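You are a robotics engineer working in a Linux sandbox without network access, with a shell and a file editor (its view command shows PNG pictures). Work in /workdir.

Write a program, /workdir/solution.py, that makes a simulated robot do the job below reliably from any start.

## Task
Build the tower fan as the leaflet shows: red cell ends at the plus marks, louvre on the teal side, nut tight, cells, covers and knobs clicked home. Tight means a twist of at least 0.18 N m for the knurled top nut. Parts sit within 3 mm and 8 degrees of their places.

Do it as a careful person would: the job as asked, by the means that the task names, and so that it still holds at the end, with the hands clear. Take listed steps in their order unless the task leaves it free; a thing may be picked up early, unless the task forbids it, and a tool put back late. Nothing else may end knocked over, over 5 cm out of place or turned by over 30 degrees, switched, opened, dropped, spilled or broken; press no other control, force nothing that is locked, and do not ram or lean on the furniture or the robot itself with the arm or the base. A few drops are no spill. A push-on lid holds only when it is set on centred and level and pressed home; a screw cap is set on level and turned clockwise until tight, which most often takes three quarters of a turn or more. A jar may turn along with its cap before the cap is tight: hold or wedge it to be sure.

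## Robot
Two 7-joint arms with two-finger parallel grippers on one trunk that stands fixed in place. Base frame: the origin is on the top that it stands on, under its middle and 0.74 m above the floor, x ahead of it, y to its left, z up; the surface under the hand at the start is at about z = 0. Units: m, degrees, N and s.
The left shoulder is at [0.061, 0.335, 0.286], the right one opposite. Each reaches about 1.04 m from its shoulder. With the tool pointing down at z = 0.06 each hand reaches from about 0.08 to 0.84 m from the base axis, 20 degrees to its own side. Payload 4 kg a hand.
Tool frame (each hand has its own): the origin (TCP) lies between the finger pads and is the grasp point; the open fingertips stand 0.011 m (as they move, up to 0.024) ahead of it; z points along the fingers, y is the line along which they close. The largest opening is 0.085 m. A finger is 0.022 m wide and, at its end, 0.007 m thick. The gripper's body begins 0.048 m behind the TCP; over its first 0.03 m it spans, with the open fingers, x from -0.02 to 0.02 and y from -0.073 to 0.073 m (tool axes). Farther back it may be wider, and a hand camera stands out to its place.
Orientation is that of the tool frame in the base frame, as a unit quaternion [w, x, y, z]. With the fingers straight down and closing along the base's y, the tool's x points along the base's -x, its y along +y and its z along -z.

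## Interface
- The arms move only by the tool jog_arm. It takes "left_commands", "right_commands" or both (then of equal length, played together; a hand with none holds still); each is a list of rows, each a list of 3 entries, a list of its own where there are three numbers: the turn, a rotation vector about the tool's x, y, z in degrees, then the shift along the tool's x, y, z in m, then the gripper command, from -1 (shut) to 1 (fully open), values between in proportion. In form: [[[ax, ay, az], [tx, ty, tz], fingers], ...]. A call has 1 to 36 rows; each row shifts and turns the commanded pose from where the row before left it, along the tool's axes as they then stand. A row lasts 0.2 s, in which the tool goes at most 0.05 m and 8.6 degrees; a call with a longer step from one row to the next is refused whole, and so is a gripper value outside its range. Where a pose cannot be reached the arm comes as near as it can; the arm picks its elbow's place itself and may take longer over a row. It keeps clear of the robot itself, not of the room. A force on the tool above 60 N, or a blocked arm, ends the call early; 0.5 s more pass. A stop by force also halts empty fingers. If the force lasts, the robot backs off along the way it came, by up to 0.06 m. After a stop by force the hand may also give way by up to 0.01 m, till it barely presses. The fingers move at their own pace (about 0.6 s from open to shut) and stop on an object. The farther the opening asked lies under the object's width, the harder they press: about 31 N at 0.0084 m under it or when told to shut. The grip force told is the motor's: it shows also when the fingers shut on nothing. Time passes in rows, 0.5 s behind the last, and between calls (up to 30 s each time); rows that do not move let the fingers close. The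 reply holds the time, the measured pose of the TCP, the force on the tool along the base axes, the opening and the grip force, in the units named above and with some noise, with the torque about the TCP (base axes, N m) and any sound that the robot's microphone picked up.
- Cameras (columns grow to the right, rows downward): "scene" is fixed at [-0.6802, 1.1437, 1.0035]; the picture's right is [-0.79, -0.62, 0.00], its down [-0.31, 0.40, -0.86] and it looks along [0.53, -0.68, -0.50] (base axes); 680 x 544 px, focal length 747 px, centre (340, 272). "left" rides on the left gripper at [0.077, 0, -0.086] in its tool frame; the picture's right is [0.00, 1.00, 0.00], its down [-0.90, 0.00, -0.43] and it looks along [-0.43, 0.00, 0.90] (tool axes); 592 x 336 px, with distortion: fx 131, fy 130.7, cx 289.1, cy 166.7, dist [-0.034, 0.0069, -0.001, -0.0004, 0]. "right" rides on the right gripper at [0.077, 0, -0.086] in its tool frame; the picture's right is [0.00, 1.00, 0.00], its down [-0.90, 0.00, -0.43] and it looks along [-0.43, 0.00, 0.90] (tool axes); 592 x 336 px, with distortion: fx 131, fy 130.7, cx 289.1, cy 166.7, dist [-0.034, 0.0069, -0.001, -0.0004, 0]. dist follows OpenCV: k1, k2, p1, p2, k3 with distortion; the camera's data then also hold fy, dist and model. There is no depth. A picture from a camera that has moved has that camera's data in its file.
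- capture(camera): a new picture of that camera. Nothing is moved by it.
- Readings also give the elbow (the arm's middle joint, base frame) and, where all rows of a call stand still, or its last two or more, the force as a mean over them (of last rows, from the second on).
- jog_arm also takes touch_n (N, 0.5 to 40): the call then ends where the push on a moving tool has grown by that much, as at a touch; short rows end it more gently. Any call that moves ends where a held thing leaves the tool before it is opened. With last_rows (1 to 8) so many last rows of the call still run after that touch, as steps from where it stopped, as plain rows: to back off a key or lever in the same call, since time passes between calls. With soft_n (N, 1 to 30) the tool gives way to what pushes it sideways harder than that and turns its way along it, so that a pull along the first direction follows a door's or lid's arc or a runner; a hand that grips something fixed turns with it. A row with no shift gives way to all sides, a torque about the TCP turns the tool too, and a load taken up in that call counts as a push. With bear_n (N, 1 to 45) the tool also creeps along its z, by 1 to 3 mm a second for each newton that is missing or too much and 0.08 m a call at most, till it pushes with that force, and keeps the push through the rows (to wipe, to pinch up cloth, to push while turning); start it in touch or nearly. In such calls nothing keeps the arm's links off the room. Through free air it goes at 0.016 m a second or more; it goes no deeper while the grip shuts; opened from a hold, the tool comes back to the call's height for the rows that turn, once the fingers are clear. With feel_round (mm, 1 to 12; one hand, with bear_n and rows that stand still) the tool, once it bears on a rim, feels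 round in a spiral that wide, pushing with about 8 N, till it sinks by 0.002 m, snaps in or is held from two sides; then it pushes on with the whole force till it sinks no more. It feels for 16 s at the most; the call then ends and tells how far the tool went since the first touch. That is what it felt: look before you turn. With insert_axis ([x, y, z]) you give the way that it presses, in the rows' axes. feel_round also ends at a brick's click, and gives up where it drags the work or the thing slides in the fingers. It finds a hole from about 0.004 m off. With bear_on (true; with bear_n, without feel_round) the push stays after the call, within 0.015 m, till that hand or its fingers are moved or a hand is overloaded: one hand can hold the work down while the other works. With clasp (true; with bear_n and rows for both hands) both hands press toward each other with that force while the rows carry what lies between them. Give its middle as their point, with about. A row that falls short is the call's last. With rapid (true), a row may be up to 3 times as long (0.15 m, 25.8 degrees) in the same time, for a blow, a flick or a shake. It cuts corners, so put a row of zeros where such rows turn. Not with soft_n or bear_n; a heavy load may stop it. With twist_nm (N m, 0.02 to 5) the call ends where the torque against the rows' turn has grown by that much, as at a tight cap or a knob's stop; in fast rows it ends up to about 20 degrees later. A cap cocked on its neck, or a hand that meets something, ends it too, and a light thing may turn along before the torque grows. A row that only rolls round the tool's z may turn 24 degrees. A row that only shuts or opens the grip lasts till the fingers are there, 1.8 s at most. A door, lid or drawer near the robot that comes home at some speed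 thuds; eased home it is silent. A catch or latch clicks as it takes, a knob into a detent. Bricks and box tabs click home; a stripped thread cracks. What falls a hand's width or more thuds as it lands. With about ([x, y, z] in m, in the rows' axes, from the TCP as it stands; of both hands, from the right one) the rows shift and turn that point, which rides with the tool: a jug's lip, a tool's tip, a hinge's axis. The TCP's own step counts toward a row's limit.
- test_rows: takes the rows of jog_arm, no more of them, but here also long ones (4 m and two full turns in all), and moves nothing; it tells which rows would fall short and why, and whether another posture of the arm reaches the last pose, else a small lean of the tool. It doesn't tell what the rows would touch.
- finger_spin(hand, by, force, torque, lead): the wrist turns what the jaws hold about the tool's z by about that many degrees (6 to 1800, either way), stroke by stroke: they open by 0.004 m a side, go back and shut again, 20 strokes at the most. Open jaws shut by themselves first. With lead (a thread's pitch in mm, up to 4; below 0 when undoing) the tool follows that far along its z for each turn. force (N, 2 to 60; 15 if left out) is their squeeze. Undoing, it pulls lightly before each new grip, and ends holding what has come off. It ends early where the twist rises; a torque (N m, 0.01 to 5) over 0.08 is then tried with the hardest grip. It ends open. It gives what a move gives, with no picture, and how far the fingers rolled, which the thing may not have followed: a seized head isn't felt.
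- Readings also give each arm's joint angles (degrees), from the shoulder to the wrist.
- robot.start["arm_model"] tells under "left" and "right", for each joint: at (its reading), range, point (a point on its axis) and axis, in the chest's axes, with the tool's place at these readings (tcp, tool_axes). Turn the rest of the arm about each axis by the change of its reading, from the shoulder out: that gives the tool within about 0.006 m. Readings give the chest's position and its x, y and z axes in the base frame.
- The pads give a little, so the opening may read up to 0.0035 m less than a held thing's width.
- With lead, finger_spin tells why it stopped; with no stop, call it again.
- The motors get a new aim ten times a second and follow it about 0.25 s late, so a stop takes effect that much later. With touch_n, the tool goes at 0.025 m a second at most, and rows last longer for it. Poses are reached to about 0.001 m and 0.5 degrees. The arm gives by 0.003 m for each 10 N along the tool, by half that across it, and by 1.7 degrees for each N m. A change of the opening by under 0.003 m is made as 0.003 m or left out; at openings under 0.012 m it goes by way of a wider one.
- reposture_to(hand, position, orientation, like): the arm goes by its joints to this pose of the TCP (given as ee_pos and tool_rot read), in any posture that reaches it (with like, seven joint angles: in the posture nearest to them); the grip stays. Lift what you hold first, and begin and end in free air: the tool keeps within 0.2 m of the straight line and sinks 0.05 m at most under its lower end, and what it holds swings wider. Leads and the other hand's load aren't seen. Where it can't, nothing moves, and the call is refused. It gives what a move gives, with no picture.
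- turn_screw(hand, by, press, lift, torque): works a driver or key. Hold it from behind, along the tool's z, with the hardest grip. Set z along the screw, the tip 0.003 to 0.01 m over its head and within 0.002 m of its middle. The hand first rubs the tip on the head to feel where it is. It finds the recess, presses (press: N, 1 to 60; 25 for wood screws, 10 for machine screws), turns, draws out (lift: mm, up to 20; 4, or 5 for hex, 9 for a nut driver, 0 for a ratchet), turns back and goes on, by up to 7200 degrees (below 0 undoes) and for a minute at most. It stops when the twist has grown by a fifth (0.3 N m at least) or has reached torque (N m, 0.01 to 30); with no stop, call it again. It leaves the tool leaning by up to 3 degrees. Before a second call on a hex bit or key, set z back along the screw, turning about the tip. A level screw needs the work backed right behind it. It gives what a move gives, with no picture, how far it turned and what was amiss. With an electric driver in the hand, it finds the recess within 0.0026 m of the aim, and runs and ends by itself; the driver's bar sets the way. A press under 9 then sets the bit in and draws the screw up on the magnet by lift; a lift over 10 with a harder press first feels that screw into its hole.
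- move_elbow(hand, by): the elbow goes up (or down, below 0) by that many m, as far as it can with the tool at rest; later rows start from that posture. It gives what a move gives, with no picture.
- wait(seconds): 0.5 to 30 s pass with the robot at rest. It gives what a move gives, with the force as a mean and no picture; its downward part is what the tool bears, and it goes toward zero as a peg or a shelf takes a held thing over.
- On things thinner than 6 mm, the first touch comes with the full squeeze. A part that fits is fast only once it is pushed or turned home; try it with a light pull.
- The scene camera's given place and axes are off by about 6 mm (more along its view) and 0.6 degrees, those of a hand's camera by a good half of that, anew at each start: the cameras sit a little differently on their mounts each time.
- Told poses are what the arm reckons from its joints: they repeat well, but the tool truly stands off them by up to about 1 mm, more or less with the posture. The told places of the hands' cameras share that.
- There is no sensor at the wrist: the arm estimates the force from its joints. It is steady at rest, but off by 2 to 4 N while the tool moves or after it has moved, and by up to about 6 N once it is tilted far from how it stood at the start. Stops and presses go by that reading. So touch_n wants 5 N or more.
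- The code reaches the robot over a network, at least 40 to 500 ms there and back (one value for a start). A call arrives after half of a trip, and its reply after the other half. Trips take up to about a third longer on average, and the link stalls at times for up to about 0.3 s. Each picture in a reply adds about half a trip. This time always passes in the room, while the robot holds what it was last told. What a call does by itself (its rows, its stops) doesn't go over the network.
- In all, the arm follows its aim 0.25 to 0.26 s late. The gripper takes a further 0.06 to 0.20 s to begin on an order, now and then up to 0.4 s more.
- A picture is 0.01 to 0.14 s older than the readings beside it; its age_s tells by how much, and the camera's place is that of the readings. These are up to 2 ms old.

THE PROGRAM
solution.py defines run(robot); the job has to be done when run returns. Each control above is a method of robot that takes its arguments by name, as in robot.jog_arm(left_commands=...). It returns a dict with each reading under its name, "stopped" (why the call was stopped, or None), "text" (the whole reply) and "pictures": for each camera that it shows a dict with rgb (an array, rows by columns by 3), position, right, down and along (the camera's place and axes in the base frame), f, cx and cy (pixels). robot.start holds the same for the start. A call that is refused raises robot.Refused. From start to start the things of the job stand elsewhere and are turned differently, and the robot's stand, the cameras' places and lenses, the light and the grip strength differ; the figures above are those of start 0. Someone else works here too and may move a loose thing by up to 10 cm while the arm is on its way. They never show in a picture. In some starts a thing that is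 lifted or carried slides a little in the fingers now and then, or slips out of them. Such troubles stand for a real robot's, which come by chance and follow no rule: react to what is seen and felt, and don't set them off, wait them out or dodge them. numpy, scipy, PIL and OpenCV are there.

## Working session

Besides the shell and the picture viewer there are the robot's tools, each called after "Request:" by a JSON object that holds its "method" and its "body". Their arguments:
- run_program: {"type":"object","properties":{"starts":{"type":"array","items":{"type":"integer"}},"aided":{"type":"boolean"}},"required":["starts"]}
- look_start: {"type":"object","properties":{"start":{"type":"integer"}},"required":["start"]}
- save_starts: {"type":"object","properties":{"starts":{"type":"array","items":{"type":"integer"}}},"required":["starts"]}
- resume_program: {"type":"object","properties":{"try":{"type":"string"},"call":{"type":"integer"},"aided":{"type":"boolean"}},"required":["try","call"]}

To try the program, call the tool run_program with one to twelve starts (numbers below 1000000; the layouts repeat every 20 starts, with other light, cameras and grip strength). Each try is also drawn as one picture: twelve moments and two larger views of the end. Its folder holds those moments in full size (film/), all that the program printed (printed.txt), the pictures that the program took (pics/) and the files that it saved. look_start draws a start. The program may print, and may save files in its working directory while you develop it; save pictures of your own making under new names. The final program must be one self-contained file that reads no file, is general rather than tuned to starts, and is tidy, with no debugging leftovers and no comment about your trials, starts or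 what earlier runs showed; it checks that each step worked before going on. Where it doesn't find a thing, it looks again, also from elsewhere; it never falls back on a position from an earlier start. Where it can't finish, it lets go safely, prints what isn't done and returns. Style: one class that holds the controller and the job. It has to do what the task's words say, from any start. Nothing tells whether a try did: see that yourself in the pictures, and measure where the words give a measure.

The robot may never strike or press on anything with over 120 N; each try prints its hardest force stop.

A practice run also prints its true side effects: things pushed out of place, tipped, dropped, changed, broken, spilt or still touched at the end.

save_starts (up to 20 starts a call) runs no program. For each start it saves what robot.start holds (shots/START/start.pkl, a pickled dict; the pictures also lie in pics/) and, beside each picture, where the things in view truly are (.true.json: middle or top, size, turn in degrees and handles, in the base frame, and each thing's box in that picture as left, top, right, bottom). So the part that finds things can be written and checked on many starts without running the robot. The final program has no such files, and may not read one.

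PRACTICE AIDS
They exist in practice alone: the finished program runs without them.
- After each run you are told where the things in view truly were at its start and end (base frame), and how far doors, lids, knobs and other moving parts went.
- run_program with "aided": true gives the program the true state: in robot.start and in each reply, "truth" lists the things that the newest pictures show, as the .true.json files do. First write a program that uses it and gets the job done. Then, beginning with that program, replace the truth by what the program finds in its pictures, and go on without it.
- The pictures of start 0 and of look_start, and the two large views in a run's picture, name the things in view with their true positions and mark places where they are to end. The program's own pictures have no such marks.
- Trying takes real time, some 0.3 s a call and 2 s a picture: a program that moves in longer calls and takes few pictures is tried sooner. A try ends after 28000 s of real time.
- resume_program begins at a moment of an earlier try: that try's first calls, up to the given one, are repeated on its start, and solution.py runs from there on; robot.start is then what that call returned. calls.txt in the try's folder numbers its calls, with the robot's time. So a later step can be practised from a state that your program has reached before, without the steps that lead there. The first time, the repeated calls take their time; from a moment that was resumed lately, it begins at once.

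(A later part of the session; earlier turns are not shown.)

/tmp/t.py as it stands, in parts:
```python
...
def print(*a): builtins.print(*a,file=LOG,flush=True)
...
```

View /workdir/v/a.png

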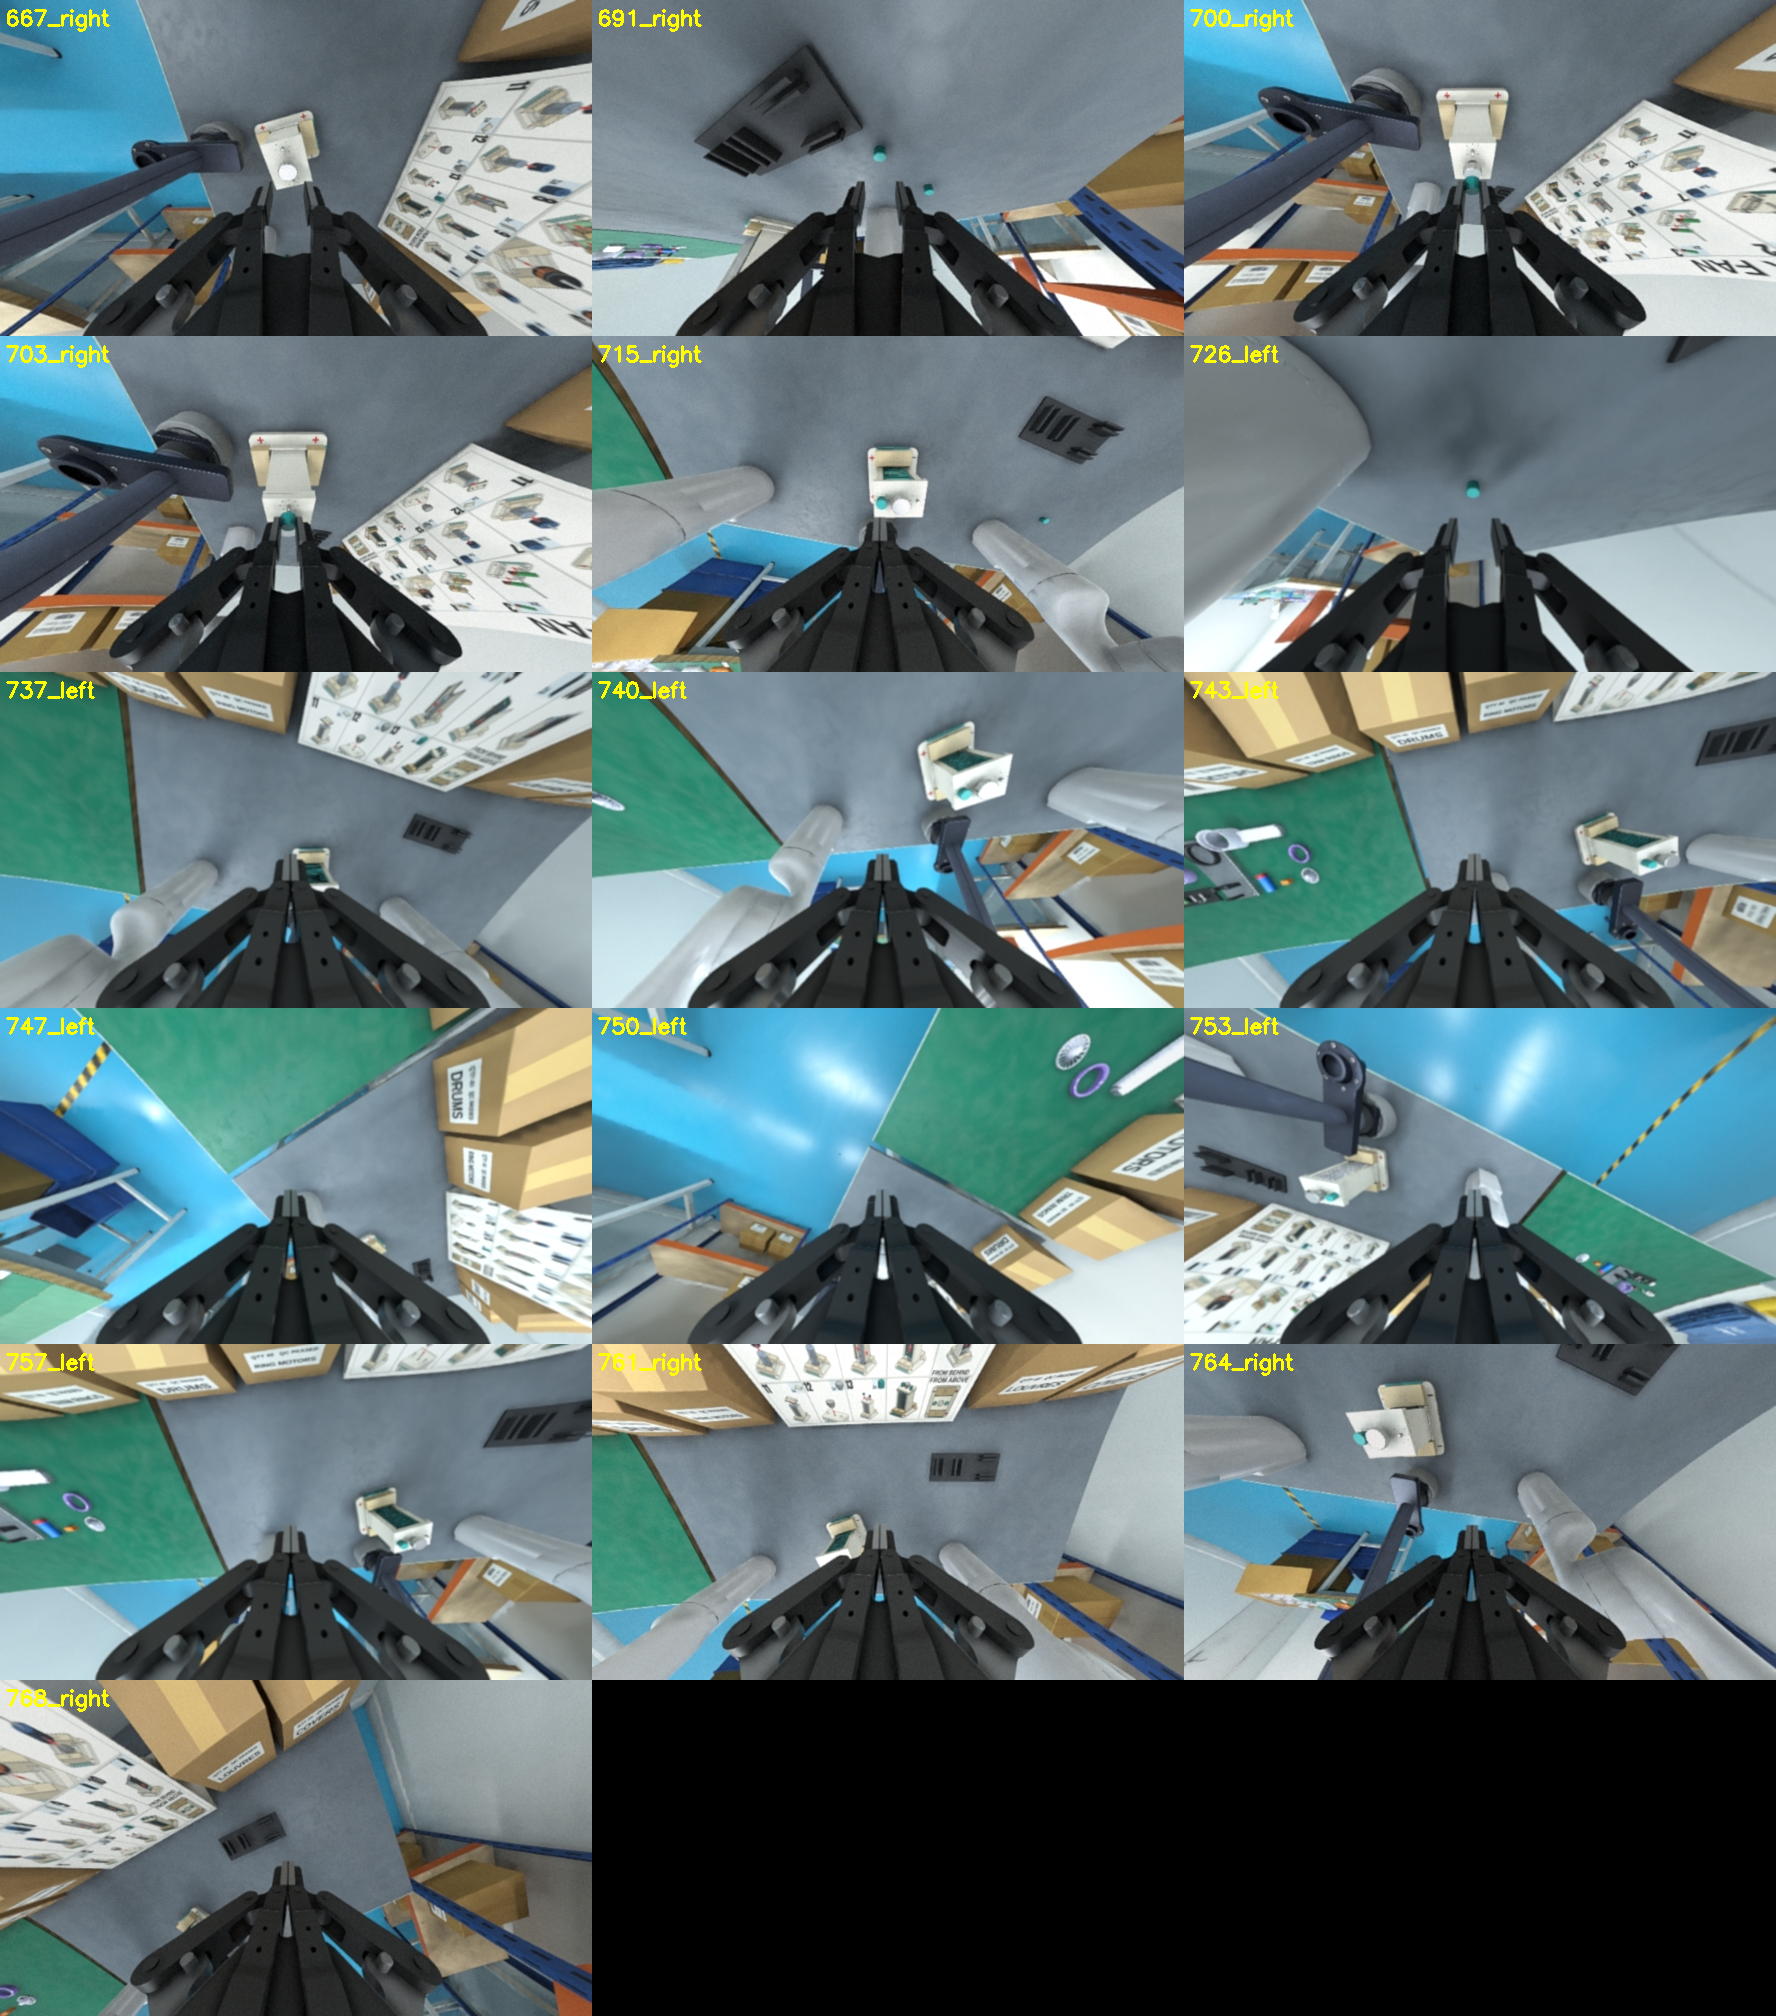

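```bash
cd /workdir && cat src/k_motion.py
```

```text
# ---------------------------------------------------------------- the controller and the job

# Places for the left hand to look from (x, y, yaw, pitch); the right hand's are their mirror images.
LOOKOUTS = [(0.28, 0.10, 0, 10), (0.13, 0.12, 0, -15), (0.29, 0.42, 0, 10), (0.12, 0.57, 60, 0)]
MORE_LOOKOUTS = [(-0.05, 0.55, 130, 0), (-0.03, 0.18, 200, 0), (0.25, 0.25, 0, 0)]
SEARCH_ORDER = ("cover", "plate", "cell", "drum", "motor", "knob", "side", "louvre", "mesh", "nut")
PLAIN, SURE, DOUBTFUL = 0.6, 0.45, 0.3  # scores of sightings
# How far a part may be off in the fingers (tool axes, mm and degrees): off the table, out of the rack, after slides.
SQUARE_HOLD, LEANING_HOLD = (0.8, 0.4, 0.7, 0.4, 0.4, 0.4), (0.8, 0.4, 0.7, 0.5, 1.5, 0.5)
SLID_HOLDS = (2.5, 0.5, 2.5, 0.5, 3, 0.5), (5, 0.5, 5, 0.5, 12, 0.5)
# The same for a part that is to be taken up (the room's axes).
RACKED_SPREAD, ASKEW_SPREAD = (0.5, 0.5, 0.3, 0.3, 0.3, 0.5), (1, 1, 0.1, 0.1, 0.1, 1)
# The same for the base or the rack, as a rule and after a nudge.
HOST_SPREAD, SHIFTED_SPREAD = (2, 2, 0.6, 0, 0, 1.5), (7, 7, 0, 0, 0, 4)
AMPLE, CRAMPED = 2.0, 3.5  # costs of the ways to a part's seat
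GIVE = 0.55 * MM  # how far a press is aimed past its spot, for each newton
NUDGE, OPEN_MIDDLE = 0.05, (0.27, 0)  # the stroke that pushes a part, and where both hands reach best
PECKS = (0, 2, -2, 3.5, -3.5)  # mm along the base at which a part is tried in its guides
NUT_TORQUE_LIGHT, NUT_TORQUE_NEEDED, NUT_TORQUE = 0.07, 0.2, 0.25


class Setback(Exception):
    """A move or a step did not work out; it may be tried anew."""


class Refusal(Setback):
    """The robot would not make a move."""


class Thing:
    """A thing in the room. One that sits in the rack or on the base has that as its host, and a seat there.

    A part that has been put in its place also has its step. An inspected one was found from near by and all round.
    """

    def __init__(self, kind, pose, host=None, seat=None, inspected=False):
        self.kind, self.pose, self.inspected = kind, pose, inspected
        self.host, self.seat, self.step = host, seat, None

    @property
    def askew(self):
        """Whether it is a loose part that does not simply stand on the table."""
        height = self.pose[2, 3] - resting(KINDS[self.kind], UP)[2, 3]
        return self.kind in SEARCH_ORDER and not self.host and (tilt_of(self.pose) > 3 or abs(height) > 2 * MM)


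class FanBuilder:
    def __init__(self, robot):
        self.robot, self.state = robot, robot.start
        chest = np.array(robot.start["chest position"])
        self.arms = {hand: arm_from_model(robot.start["arm_model"][hand], chest) for hand in HANDS}
        self.bias = {hand: np.zeros(3) for hand in HANDS}
        self.aim = {hand: self.tool(hand) for hand in HANDS}
        self.jaws = {hand: WIDEST for hand in HANDS}
        self.mounts = {hand: np.zeros(6) for hand in HANDS}
        self.rng = np.random.default_rng(0)
        self.things, self.base, self.held, self.last_seen = [], None, None, {}
        self.roomy = None
        self.clicked, self.jammed, self.pecks, self.attempt = False, False, None, 0
        self.room, self.walls_seen, self.surveyed = list(UNSEEN_ROOM), False, False
        self.rests = {hand: self.rest_posture(hand) for hand in HANDS}

    # ------------------------------------------------------------ readings and simple moves

    def order(self, control, **arguments):
        try:
            self.state = getattr(self.robot, control)(**arguments)
        except self.robot.Refused as refusal:
            raise Refusal(f"{control} was refused: {refusal}")
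        for sound in re.findall(r"\b(snap|click|pop)\b", self.state["text"]):
            self.clicked = sound != "pop"
        hold = self.held
        if hold and not self.jaws[hold.hand] and (
                "left the tool" in (self.state["stopped"] or "") or self.opening(hold.hand) < hold.width - 6 * MM):
            hold.part.pose = self.load_pose()
            self.held, self.aim[hold.hand] = None, self.tool(hold.hand)
            raise self.lost(hold.part, "has left the fingers")
        return self.state

    def forget(self, part):
        """Forgets a part, but for where it was last."""
        if part.kind in SEARCH_ORDER:
            self.things.remove(part)
            self.last_seen[part.kind] = part.pose[:3, 3]

    def lost(self, part, how):
        """Forgets a part, and gives the setback that tells why."""
        self.forget(part)
        return Setback(f"the {part.kind} {how}")

    def joints(self, hand):
        return np.radians(self.state[hand + "_joint angles"])

    def told(self, hand):
        w, x, y, z = self.state[hand + "_tool_rot"]
        return frame(self.state[hand + "_ee_pos"], Rotation.from_quat([x, y, z, w]).as_matrix())

    def tool(self, hand):
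        """The tool's pose as the hand's camera would have it."""
        return shifted(self.told(hand), self.bias[hand])

    def opening(self, hand):
        return self.state[hand + "_gripper_width"]

    def force(self, hand):
        return np.array(self.state[hand + "_contact_force"])

    def jog(self, hand, *poses, pace=0.035, rest=0, **options):
        """Straight moves through the poses, `pace` m a row, then `rest` still rows. True unless it was stopped."""
        fingers = float(2 * self.jaws[hand] / WIDEST - 1)
        track = [self.aim[hand]]
        for pose in poses:
            start, (length, angle) = track[-1], gap(track[-1], pose)
            count = int(max(length / pace, angle / 8.4)) + 1
            track += [blend(start, pose, (k + 1) / count) for k in range(count)]
        track += track[-1:] * rest
        steps = [inverse(a) @ b for a, b in zip(track, track[1:])]
        rows = [[np.degrees(rotation_vector(s[:3, :3])).tolist(), s[:3, 3].tolist(), fingers] for s in steps]
        for first in range(0, len(rows), 36):
            if self.order("jog_arm", **{hand + "_commands": rows[first:first + 36]}, **options)["stopped"]:
                self.aim[hand] = self.tool(hand)
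                return False
        self.aim[hand] = self.tool(hand) if "bear_n" in options or "soft_n" in options else track[-1]
        return True

    def move(self, hand, *poses, **options):
        """A jog that has to arrive."""
        if not self.jog(hand, *poses, **options):
            raise Setback(f"the {hand} hand was stopped: {self.state['stopped']}")
        length, angle = gap(self.tool(hand), self.aim[hand])
        if length > 8 * MM or angle > 3:
            raise Setback(f"the {hand} hand fell short")

    def set_jaws(self, hand, opening):
        self.jaws[hand] = float(np.clip(opening, 0, WIDEST))
        self.jog(hand, rest=2)

    # ------------------------------------------------------------ travel

    def obstacles(self, hand, *ignored, at_rest=False):
        """What an arm must keep clear of, with the other arm where it is or at rest."""
        other = HANDS[1 - HANDS.index(hand)]
        solids = self.room + MAST + [column(self.arms[hand])]
        solids += arm_solids(self.arms[other], self.rests[other] if at_rest else self.joints(other))
        return solids + self.others(*ignored)

    def fixtures(self):
        """What stands fixed on the table."""
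        return MAST + [column(arm) for arm in self.arms.values()] + (self.room[1:] if self.walls_seen else [])

    def others(self, *ignored):
        """The solids of all things but those named and the one in hand."""
        ignored += (self.held.part, *self.riders(self.held.part)) if self.held else ()
        return [solid for thing in self.things if thing not in ignored for solid in bulk(thing)]

    def beads(self, hand):
        beads = hand_beads(self.opening(hand))
        if self.held and self.held.hand == hand:
            beads = np.vstack([beads_in(posed(self.held.in_hand, self.shape_of(self.held.part).solids)), beads])
        return beads

    def travel(self, hand, joints, more_obstacles=()):
        """Takes the arm to a posture through free air, by another route if the robot refuses one."""
        arm, solids, beads = self.arms[hand], self.obstacles(hand) + list(more_obstacles), self.beads(hand)
        for attempt in range(6):
            if self.stands_at(hand, joints):
                return
            route = find_route(arm, self.joints(hand), joints, solids, beads, self.rng, direct=not attempt)
            if route is None:
                continue
            with suppress(Refusal):
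                for posture, start in zip(route, [self.joints(hand)] + route):
                    track = tool_track(arm, start, posture)
                    if can_trace(arm, self.joints(hand), track, posture, solids):
                        self.jog(hand, *track, pace=0.049)
                    else:
                        self.swing(hand, start)
                    self.swing(hand, posture)
                return
        arm.shunned.append(joints)
        raise Refusal(f"the {hand} arm finds no free way")

    def stands_at(self, hand, joints):
        both = np.array([joints, self.joints(hand)])
        points, _, rotation = forward(self.arms[hand], both)
        length, angle = gap(*tool_poses(points, rotation))
        return (length < 4 * MM and angle < 2 and np.linalg.norm(points[0, 3] - points[1, 3]) < 0.05
                and np.abs(both[0] - both[1]).max() < 0.6)

    def swing(self, hand, joints):
        """Goes by the joints to a posture."""
        if self.stands_at(hand, joints):
            return
        pose = tool_pose(self.arms[hand], joints)
        x, y, z, w = Rotation.from_matrix(pose[:3, :3]).as_quat()
        self.order("reposture_to", hand=hand, position=pose[:3, 3].tolist(), orientation=[w, x, y, z],
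                   like=np.degrees(joints).tolist())
        self.aim[hand] = self.tool(hand)
        if self.state["stopped"]:
            raise Setback(f"the {hand} arm was stopped: {self.state['stopped']}")

    def rest_posture(self, hand):
        side = 1 if hand == "left" else -1
        pose = frame((0.33, 0.5 * side, 0.4), pointing_down(30 * side))
        joints = postures(self.arms[hand], pose[None], (0,))[1]
        return joints[np.argmax(joints[:, 5])]

    def make_way_for(self, hand):
        other = HANDS[1 - HANDS.index(hand)]
        self.travel(other, self.rests[other])
```

```bash
cd /workdir && cat > capmap.py <<'E'
import sys,glob,os
run=glob.glob('runs/'+sys.argv[1]+'*')[0]; lo,hi=int(sys.argv[2]),int(sys.argv[3])
num=lambda f:int(os.path.basename(f).split('_')[0])
pics=sorted((f for f in glob.glob(run+'/pics/*.png') if num(f)>0),key=num); k=0; out=[]; last=0; cur=0
for l in open(run+'/calls.txt'):
    w=l.split()
    if len(w)<4 or not w[0].isdigit(): continue
    tag=''
    if w[3]=='capture': cur=num(pics[k]); tag=os.path.basename(pics[k])[:-4]; k+=1
    if lo<=cur<=hi: out.append(f'{w[0]}:{w[3][:4]}+{float(w[1])-last:.1f} {tag}'.strip())
    last=float(w[1])
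print('; '.join(out))
E
python capmap.py 047_start245 715 737; cat src/n_handling.py
```

```text
660:capt+0.1 715_right; 661:jog_+1.4; 662:jog_+0.8; 663:jog_+5.4; 664:jog_+1.5; 665:jog_+1.0; 666:repo+6.5; 667:jog_+4.5; 668:jog_+3.7; 669:jog_+2.3; 670:capt+0.1 726_left; 671:jog_+1.4; 672:jog_+2.6; 673:jog_+1.4; 674:jog_+1.2; 675:jog_+1.3; 676:jog_+2.3; 677:jog_+2.4; 678:jog_+1.0; 679:jog_+2.8; 680:jog_+0.8; 681:capt+0.1 737_left; 682:jog_+2.2; 683:jog_+0.8

    # ------------------------------------------------------------ taking and letting go

    def take(self, parts, goals, spare=False):
        """Takes up one of the parts in a grip that suits the goals. False if there is no such grip."""
        for _ in range(3):
            plans = (self.plan(part, goals, spare_grips(part) if spare else KINDS[part.kind].grips) for part in parts)
            plan = min(filter(None, plans), key=lambda p: p.cost, default=None)
            if plan is None:
                return False
            path = self.hover(plan.hand, plan.part, plan.opening, plan.way)
            if path is not None:
                self.grasp(plan, path)
                return True
        raise self.lost(plan.part, "keeps moving")

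    def hover(self, hand, part, opening, way):
        """Brings a hand over a part and looks. Gives the way's poses by that look, or None if it needs a new way."""
        planned = part.pose
        self.make_way_for(hand)
        if opening < self.jaws[hand]:
            self.set_jaws(hand, opening)
        self.travel(hand, way.joints)
        self.jaws[hand] = opening
        self.move(hand, way.poses[1], rest=3)
        self.aim_at(part, self.look(hand))
        length, angle = gap(planned, part.pose)
        if length < 7 * MM and angle < 8:
            return part.pose @ inverse(planned) @ way.poses
        self.move(hand, way.poses[0])
        return None

    def approach(self, part, paths, costs, opening):
        """Brings a hand to the hovering place on one of some ways down to a part. Gives the hand and its way."""
        paths, costs = [inverse(part.pose) @ path for path in paths], costs + self.whims(len(paths))
        for _ in range(3):
            ways = {hand: best_way(self.arms[hand], [part.pose @ path for path in paths], hand_beads(opening),
                                   self.obstacles(hand, part, at_rest=True), self.joints(hand), costs)
                    for hand in HANDS}
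            hand = min(filter(ways.get, HANDS), key=lambda side: ways[side].cost, default=None)
            path = self.hover(hand, part, opening, ways[hand]) if hand else None
            if path is not None:
                self.move(hand, path[1])
                return hand, path
        raise Setback(f"the {part.kind} cannot be reached")

    def grasp(self, plan, path):
        hand, part, grip = plan.hand, plan.part, plan.grip
        self.move(hand, path[1])
        self.move(hand, path[-1], touch_n=12, rest=1)
        self.set_jaws(hand, 0)
        if abs(self.opening(hand) - grip.width) > 4 * MM:
            self.set_jaws(hand, plan.opening)
            raise self.lost(part, "is not between the fingers")
        self.held = SimpleNamespace(
            hand=hand, part=part, width=self.opening(hand), in_hand=inverse(grip.pose), grasped=inverse(grip.pose),
            spread=LEANING_HOLD if part.host or part.askew else SQUARE_HOLD, was_askew=part.askew, setbacks=0)
        part.host, part.inspected = None, False
        self.move(hand, path[1], pace=0.015)
        self.move(hand, path[0], rest=2)

    def load_pose(self):
        return self.tool(self.held.hand) @ self.held.in_hand

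    def lower(self, height, force, pace):
        """Lowers the part in hand straight down to a height, or until it pushes with `force`."""
        hand = self.held.hand
        return self.jog(hand, raised(self.aim[hand], height - self.load_pose()[2, 3]), touch_n=force, pace=pace)

    def let_go(self, clear):
        """Opens the fingers a little and rises to the height `clear`."""
        hold, hand, self.held = self.held, self.held.hand, None
        self.set_jaws(hand, loosened(hold.width))
        self.jog(hand, raised(self.aim[hand], 0.025), pace=0.01)
        self.aim[hand] = self.tool(hand)
        self.move(hand, raised(self.aim[hand], max(clear - self.aim[hand][2, 3], 0)), rest=2)

    def way_for_load(self, goals):
        hold, hand = self.held, self.held.hand
        return self.put_way(hand, hold.part.kind, hold.in_hand, hold.width, goals,
                            self.obstacles(hand, at_rest=True), self.joints(hand))

    def carry_to(self, goals):
        """Carries the part in hand to the start of its way down to one of the goals, and gives that way."""
        hand, way = self.held.hand, self.way_for_load(goals)
        if way is None:
            raise Setback(f"there is no way to put the {self.held.part.kind} down")
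        self.make_way_for(hand)
        self.travel(hand, way.joints)
        self.move(hand, way.poses[0], rest=2)
        return way

    def set_down(self, goals):
        """Sets the part in hand down on the table, from one of the goals, which are just over it."""
        hold, hand, part = self.held, self.held.hand, self.held.part
        way = self.carry_to(goals)
        goal = way.poses[-1] @ hold.in_hand
        goal = shifted(resting(KINDS[part.kind], goal[:3, :3]), goal[:3, 3] * (1, 1, 0))
        if not hold.setbacks:
            self.move(hand, raised(way.poses[-1], 0.04))
        self.lower(goal[2, 3] - 5 * MM, 7, 0.002)
        self.note(part, righted(KINDS[part.kind], goal))
        self.let_go(way.poses[-1][2, 3] + 0.06)
        if hold.was_askew or hold.setbacks:
            self.forget(part)
        else:
            self.aim_at(part, self.look(hand))

    def put_aside(self):
        """Sets the part in hand down in the open, upright if that can be done."""
        part = self.held.part
        choices = ([raised(place, spare) for place in self.open_places(part, rest)]
                   for rest in KINDS[part.kind].rests + [self.load_pose()[:3, :3]] for spare in (0, 0.012))
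        self.set_down(next(filter(self.way_for_load, choices), []))

    def bring_out(self, parts, seat):
        """Sets a part that no grip takes to its seat down where one does, or at least turns or pushes it that way."""
        name, kind = parts[0].kind, KINDS[parts[0].kind]
        upright = self.open_places(parts[0], kind.rests[0])

        def leads_on(goal):
            part = Thing(name, raised(goal, -LEEWAY))
            is_overturned = nearest_rest(part)[0] is not kind.rests[0]
            return self.plan(part, [seat], kind.grips) or is_overturned and self.plan(part, upright, spare_grips(part))

        for rest in kind.rests:
            goals = self.open_places(parts[0], rest)
            for choice in (list(itertools.islice(filter(leads_on, goals), 6)), goals):
                if choice and self.take(parts, choice, spare=True):
                    return self.set_down(choice)
        if not parts[0].host:
            self.nudge(parts[0])

    def nudge(self, part):
        """Pushes a loose part toward more room with the shut fingertips."""
        body, fingers = posed(part.pose, KINDS[part.kind].solids), hand_beads(0)
        beads, around = beads_in(body), self.fixtures() + self.others(part)
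        paths, costs = [], []
        for heading in self.rng.uniform(0, 20) + np.arange(0, 360, 20):
            along = spin(EZ, heading)[:, 0]
            ahead = beads[:, :3] + np.outer((0.3, 0.6, 1), NUDGE * along)[:, None]
            room = clearance(around, ahead, np.zeros(len(beads)), NUDGE).mean()
            behind = part.pose[:3, 3] - np.outer(np.arange(100) * MM, along)
            start = behind[distance(body[0], behind) > 15 * MM][0]
            start[2] = max(start[2] - 6 * MM, 1.5 * MM)
            for at, cost in zip(*touches(start, heading + np.array([90, 270]), LEANS[:7])):
                if clearance(body, placed_beads(np.array(way_down(at)), fingers), fingers[:, 3]).min() > 2 * MM:
                    paths.append(way_down(at) + [shifted(at, NUDGE * along)])
                    costs.append(cost - 100 * room + 10 * np.linalg.norm((start + NUDGE * along)[:2] - OPEN_MIDDLE))
        hand, path = self.approach(part, paths, costs, 0)
        self.forget(part)
        self.jog(hand, raised(path[-2], -3 * MM), touch_n=6, pace=0.002)
        self.jog(hand, shifted(self.aim[hand], path[-1][:3, 3] - path[-2][:3, 3]), touch_n=10, pace=0.004)
        self.jog(hand, blend(self.aim[hand], path[-2], 0.2))
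        self.move(hand, raised(self.aim[hand], HOVER), pace=0.015)

    def move_base(self):
        """Carries the base to the nearest place that gives the hands room round it. False if that cannot be done."""
        if not self.plan(self.base, [raised(self.base.pose, LEEWAY)], KINDS["base"].grips):
            return False
        places = self.free_places(self.base, -0.01)[0]
        apart = np.linalg.norm(places - self.base.pose[:2, 3], axis=1)
        places = places[np.argsort(apart)][np.sort(apart) > 0.015][::3]
        for limit, (x, y) in itertools.product((AMPLE, CRAMPED), places):
            goal = standing(x, y, LEEWAY, yaw_of(self.base.pose))
            if self.has_room(goal, limit) and self.take([self.base], [goal]):
                self.roomy = goal
                self.set_down([goal])
                return True
        return False

    def fetch(self, step):
        """Takes up a part for a step, in a grip in which it can be built in."""
        for limit in np.linspace(CRAMPED, AMPLE, 4):
            parts = [thing for thing in self.things if thing.kind == step.kind and not thing.step]
            if not parts:
                raise Setback(f"the {step.name} is not to be seen")
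            parts = [part for part in parts if part.askew or part.host is self.base] or parts
            seat = raised(self.base.pose @ step.seat, step.release)
            steady = [part for part in parts if part.kind in dict(RACKED) or nearest_rest(part)[1] < 5]
            if self.take(steady, [seat]):
                return
            if self.has_room(self.base.pose, limit) or not self.move_base():
                self.bring_out(parts, seat)
                self.find_lost_parts([])
        raise Setback(f"no grip suits the {step.name}")
```

```bash
cd /workdir && cat src/d_planning.py src/m_plan.py
```

```text
# ---------------------------------------------------------------- planning

Way = namedtuple("Way", "poses joints cost")
Plan = namedtuple("Plan", "hand part grip opening way cost")
JOINT_WEIGHTS = np.array([1.0, 1.0, 0.8, 0.8, 0.5, 0.5, 0.25])
SWIVELS = (0, -25, 25, -55, 55)
TIGHTEST = 1.0 * MM
HOVER = 0.045
CARRY_HEIGHT = 0.185
LEEWAY = 4 * MM  # over the table, from where a part is lowered by feel


def loosened(width):
    """The opening that lets go of a part."""
    return max(width + 6 * MM, 13 * MM)


def crowding(room):
    return 2 * (1 - room / 0.012).clip(0) ** 2


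def best_way(arm, paths, beads, solids, near, bias=0.0):
    """The cheapest of some paths of tool poses (paths x poses x 4 x 4) with the posture at its start, or None."""
    if not len(paths):
        return None
    paths = np.array(paths)
    count, length = paths.shape[:2]
    room = clearance(solids, placed_beads(paths.reshape(-1, 4, 4), beads), beads[:, 3]).reshape(count, length).min(1)
    open_paths = np.flatnonzero(room > TIGHTEST)
    if not len(open_paths):
        return None
    index, joints = postures(arm, paths[open_paths, -1], SWIVELS)
    index = open_paths[index]
    cost = (crowding(room) + bias)[index]
    margin, wrist = np.full(len(index), np.inf), np.full(len(index), np.inf)
    for k in reversed(range(length)):
        if not len(index):
            return None
        joints, reached = follow(arm, joints, paths[index, k], 3)
        margin = np.minimum(margin, limit_margin(arm, joints))
        wrist = np.minimum(wrist, np.minimum(np.abs(joints[:, 5]), joints[:, 3] - 0.2))
        keep = reached & (margin > np.radians(2)) & (wrist > np.radians(6))
        if k in (0, length - 1):
            free = arm_clearance(arm, joints[keep], solids, beads[-1:])
            cost[keep] += np.where(free > 4 * MM, 0.5 * crowding(free / 2.5), np.inf)
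            keep &= np.isfinite(cost)
        index, joints, cost, margin, wrist = (a[keep] for a in (index, joints, cost, margin, wrist))
    if not len(index):
        return None
    cost += (1 - margin / np.radians(15)).clip(0) ** 2 + (1 - wrist / np.radians(25)).clip(0) ** 2
    cost += 0.12 * np.linalg.norm((joints - near) * JOINT_WEIGHTS, axis=1) + 0.3 * np.abs(joints[:, 2])
    cost += 4 * sum(np.abs(joints - posture).max(1) < 0.7 for posture in arm.shunned)
    best = np.argmin(cost)
    return Way(paths[index[best]], joints[best], float(cost[best]))


def line(a, b, count):
    """Poses along a straight line, with both ends."""
    return np.array([blend(a, b, share) for share in np.linspace(0, 1, count)])


def way_down(at):
    """Poses that lead from afar to the hovering place over a tool pose, and from there straight down."""
    hover = raised(at, HOVER)
    return [shifted(hover, 0.04 * EZ - 0.03 * at[:3, 2]), hover, raised(at, HOVER / 2), at]


def sweep_is_free(arm, a, b, solids, beads, needed):
    """Whether the arm can swing straight from one posture to another."""
    joints = np.linspace(a, b, int(np.linalg.norm((b - a) * JOINT_WEIGHTS) / 0.03) + 3)
    tool = forward(arm, joints)[0][:, 7]
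    along = unit(tool[-1] - tool[0])
    share = ((tool - tool[0]) @ along).clip(0, np.linalg.norm(tool[-1] - tool[0]))
    if np.linalg.norm(tool - tool[0] - np.outer(share, along), axis=1).max() > 0.15:
        return False
    if tool[:, 2].min() < min(tool[0, 2], tool[-1, 2]) - 0.035:
        return False
    return all(arm_clearance(arm, part, solids, beads).min() > needed for part in (joints[1::4], joints[1:-1]))


def tool_track(arm, a, b):
    """The tool's poses, a row apart, in a straight swing from one posture to another."""
    fine = tool_poses(*forward(arm, np.linspace(a, b, 200))[::2])
    shift = np.linalg.norm(np.diff(fine[:, :3, 3], axis=0), axis=1)
    turn = np.linalg.norm(rotation_vector(fine[:-1, :3, :3].transpose(0, 2, 1) @ fine[1:, :3, :3]), axis=1)
    rows = np.r_[0, np.cumsum(np.maximum(shift / 0.04, np.degrees(turn) / 7))]
    return fine[np.searchsorted(rows, np.linspace(0, rows[-1], int(rows[-1]) + 2)[1:]).clip(0, 199)]


def can_trace(arm, joints, track, end, solids):
    """Whether the arm, moving its joints as little as it can, follows a track freely and ends near `end`."""
    trace = [joints]
    for pose in track:
        posture, reached = follow(arm, trace[-1][None], pose[None], 3)
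        if not reached[0] or np.abs(posture[0] - trace[-1]).max() > 0.3:
            return False
        trace.append(posture[0])
    trace = np.array(trace)
    return (np.abs(trace[-1] - end).max() < np.radians(35) and limit_margin(arm, trace).min() > np.radians(4)
            and arm_clearance(arm, trace, solids, hand_beads(0)[-1:]).min() > 0.01)


def find_route(arm, start, goal, solids, beads, rng, direct):
    """Postures that lead from `start` to `goal` in free straight swings (in one only if `direct`), or None."""
    ends = np.array([start, goal])
    room = np.minimum(arm_clearance(arm, ends, solids, beads), 0.022) - 2 * MM
    if direct and sweep_is_free(arm, start, goal, solids, beads, room.min()):
        return [goal]
    for spread in (0.06, 0.12, 0.2):
        seeds = start + rng.uniform(-0.15, 1.15, (120, 1)).clip(0, 1) * (goal - start)
        seeds += rng.normal(0, 2 * spread, seeds.shape)
        points, _, rotation = forward(arm, seeds)
        poses = tool_poses(points, rotation)
        poses[:, :2, 3] = (poses[:, :2, 3] + rng.normal(0, spread / 2, (120, 2))).clip((-0.2, -0.7), (0.45, 0.7))
        poses[:, 2, 3] = rng.uniform(0.16, 0.26 + spread, 120)
        nodes = follow(arm, seeds, poses, 4)[0]
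        nodes = nodes[limit_margin(arm, nodes) > np.radians(5)]
        nodes = np.vstack([ends, nodes[arm_clearance(arm, nodes, solids, beads) > 0.025]])
        needed = np.r_[room, np.full(len(nodes) - 2, 0.02)]
        length = np.linalg.norm((nodes[:, None] - nodes) * JOINT_WEIGHTS, axis=2) + 0.5
        length[0, 1] = length[1, 0] = np.inf
        checked = set()
        for _ in range(150):
            before = dijkstra(length, indices=1, return_predecessors=True)[1]
            if before[0] < 0:
                break
            path = [0]
            while path[-1] != 1:
                path.append(before[path[-1]])
            for i, j in zip(path, path[1:]):
                if (i, j) not in checked and not sweep_is_free(
                        arm, nodes[i], nodes[j], solids, beads, min(needed[i], needed[j])):
                    length[i, j] = length[j, i] = np.inf
                    break
                checked.add((i, j))
            else:
                return list(nodes[path[1:]])
    return None

    # ------------------------------------------------------------ choosing grips and places

    def whims(self, count):
        """Random costs for some ways. They grow as tries fail, so that a new try differs from the last ones."""
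        return self.rng.uniform(0, 0.5 * np.clip(self.attempt - 1, 0, 3), count)

    def put_way(self, hand, kind, in_hand, width, goals, solids, near):
        """The best way down to one of the goals for a part that is held as `in_hand` tells."""
        paths = []
        for goal in goals:
            bottom = limits_of(posed(goal, KINDS[kind].solids))[0][2]
            lift = 0.05 if kind == "base" else max(CARRY_HEIGHT - bottom, 0.04)
            ends = [turn @ inverse(in_hand) for turn in KINDS[kind].turns]
            paths += [line(raised(goal, lift), goal, 7) @ end for end in ends if (goal @ end)[2, 2] < 0.2]
        return best_way(self.arms[hand], paths, hand_beads(loosened(width)), solids, near)

    def take_way(self, hand, part, grip, solids):
        """The best way to a grip, with the fingers wide open if there is room; the way and the opening."""
        targets = [part.pose @ turn @ grip.pose for turn in KINDS[part.kind].turns]
        paths = [way_down(at) for at in targets if at[2, 2] < -0.3 and abs(at[2, 1]) < 0.5]
        whims = self.whims(len(paths))
        for play in (16 * MM, 8 * MM):
            opening = min(grip.width + play, WIDEST)
            way = best_way(self.arms[hand], paths, hand_beads(opening), solids, self.rests[hand], whims)
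            if way:
                return way, opening
        return None, None

    def plan(self, part, goals, choice):
        """The hand, grip and way that take a part up so that it can be put at one of the goals, or None."""
        best = None
        solids = {hand: self.obstacles(hand, part, at_rest=True) for hand in HANDS}
        body = posed(part.pose, KINDS[part.kind].solids)
        for grip, hand in itertools.product(sorted(choice, key=lambda g: g.cost), HANDS):
            if best and grip.cost + 1 >= best.cost:
                break
            take, opening = self.take_way(hand, part, grip, solids[hand] + body)
            if take and (not best or grip.cost + take.cost < best.cost):
                put = self.put_way(hand, part.kind, inverse(grip.pose), grip.width, goals, solids[hand], take.joints)
                if put and (not best or grip.cost + take.cost + put.cost < best.cost):
                    best = Plan(hand, part, grip, opening, take, grip.cost + take.cost + put.cost)
        return best

    def has_room(self, pose, limit):
        """Whether the parts still to come can be built in, at a cost under `limit`, on a base at `pose`."""
        passing = [thing for thing in self.things if self.base in (thing, thing.host) or thing.askew]
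        solids = {hand: self.obstacles(hand, *passing, at_rest=True) for hand in HANDS}
        tower = bulk(Thing("base", pose))
        for step in STEPS:
            goals = [raised(pose @ step.seat, step.release)]
            ways = (self.put_way(hand, step.kind, inverse(grip.pose), grip.width, goals, solids[hand] + tower,
                                 self.rests[hand]) for grip in KINDS[step.kind].grips for hand in HANDS)
            if not self.seated(step) and not any(way and way.cost < limit for way in ways):
                return False
            tower += bulk(Thing(step.kind, pose @ step.seat))
        return True

    def free_places(self, thing, margin):
        """Places on the table in front of the robot where a thing can stand, and how much room each has round it."""
        places = lattice(((0.15, 0.39), (-0.3, 0.3)), 0.012)[::5, ::5].reshape(-1, 3)
        solids = self.others(thing, *self.riders(thing)) + self.fixtures()
        room = clearance(solids, places[:, None], np.array([np.linalg.norm(KINDS[thing.kind].solids[0].half)]), 0.1)
        return places[room > margin, :2], room[room > margin]

    def open_places(self, part, rest):
        """Poses just over the table for a part that is to rest in the given way with much room round it."""
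        places, room = self.free_places(part, 0.005)
        merit = self.rng.normal(room.round(2), 0.005) - 0.05 * np.linalg.norm(places - OPEN_MIDDLE, axis=1)
        kind, yaw = KINDS[part.kind], yaw_of(self.base.pose)
        is_disc = len(kind.turns) >= len(ROUND) and abs(rest[2, 2]) > 0.9
        places = places[spread_out(places, merit, 0.05, 1)[:5]]
        return [standing(x, y, LEEWAY, yaw + turn) @ resting(kind, rest) for x, y in places
                for turn in range(0, 360, 360 if is_disc else 60)]
```

```bash
cd /workdir && export OMP_NUM_THREADS=1 OPENBLAS_NUM_THREADS=1 && python vf.py 047 0.22,-0.071,-6 -0.013,-0.17,-144 0.28,-0.201,-179 0.342,-0.226,179 0.217,-0.185,169 0.16,0.014,119 0.257,-0.153,-140 0.155,-0.185,18 0.39,-0.239,-162 0.198,-0.208,67 0.196,0.023,-28 0.215,-0.206,-9
```

```text
(no output)
```

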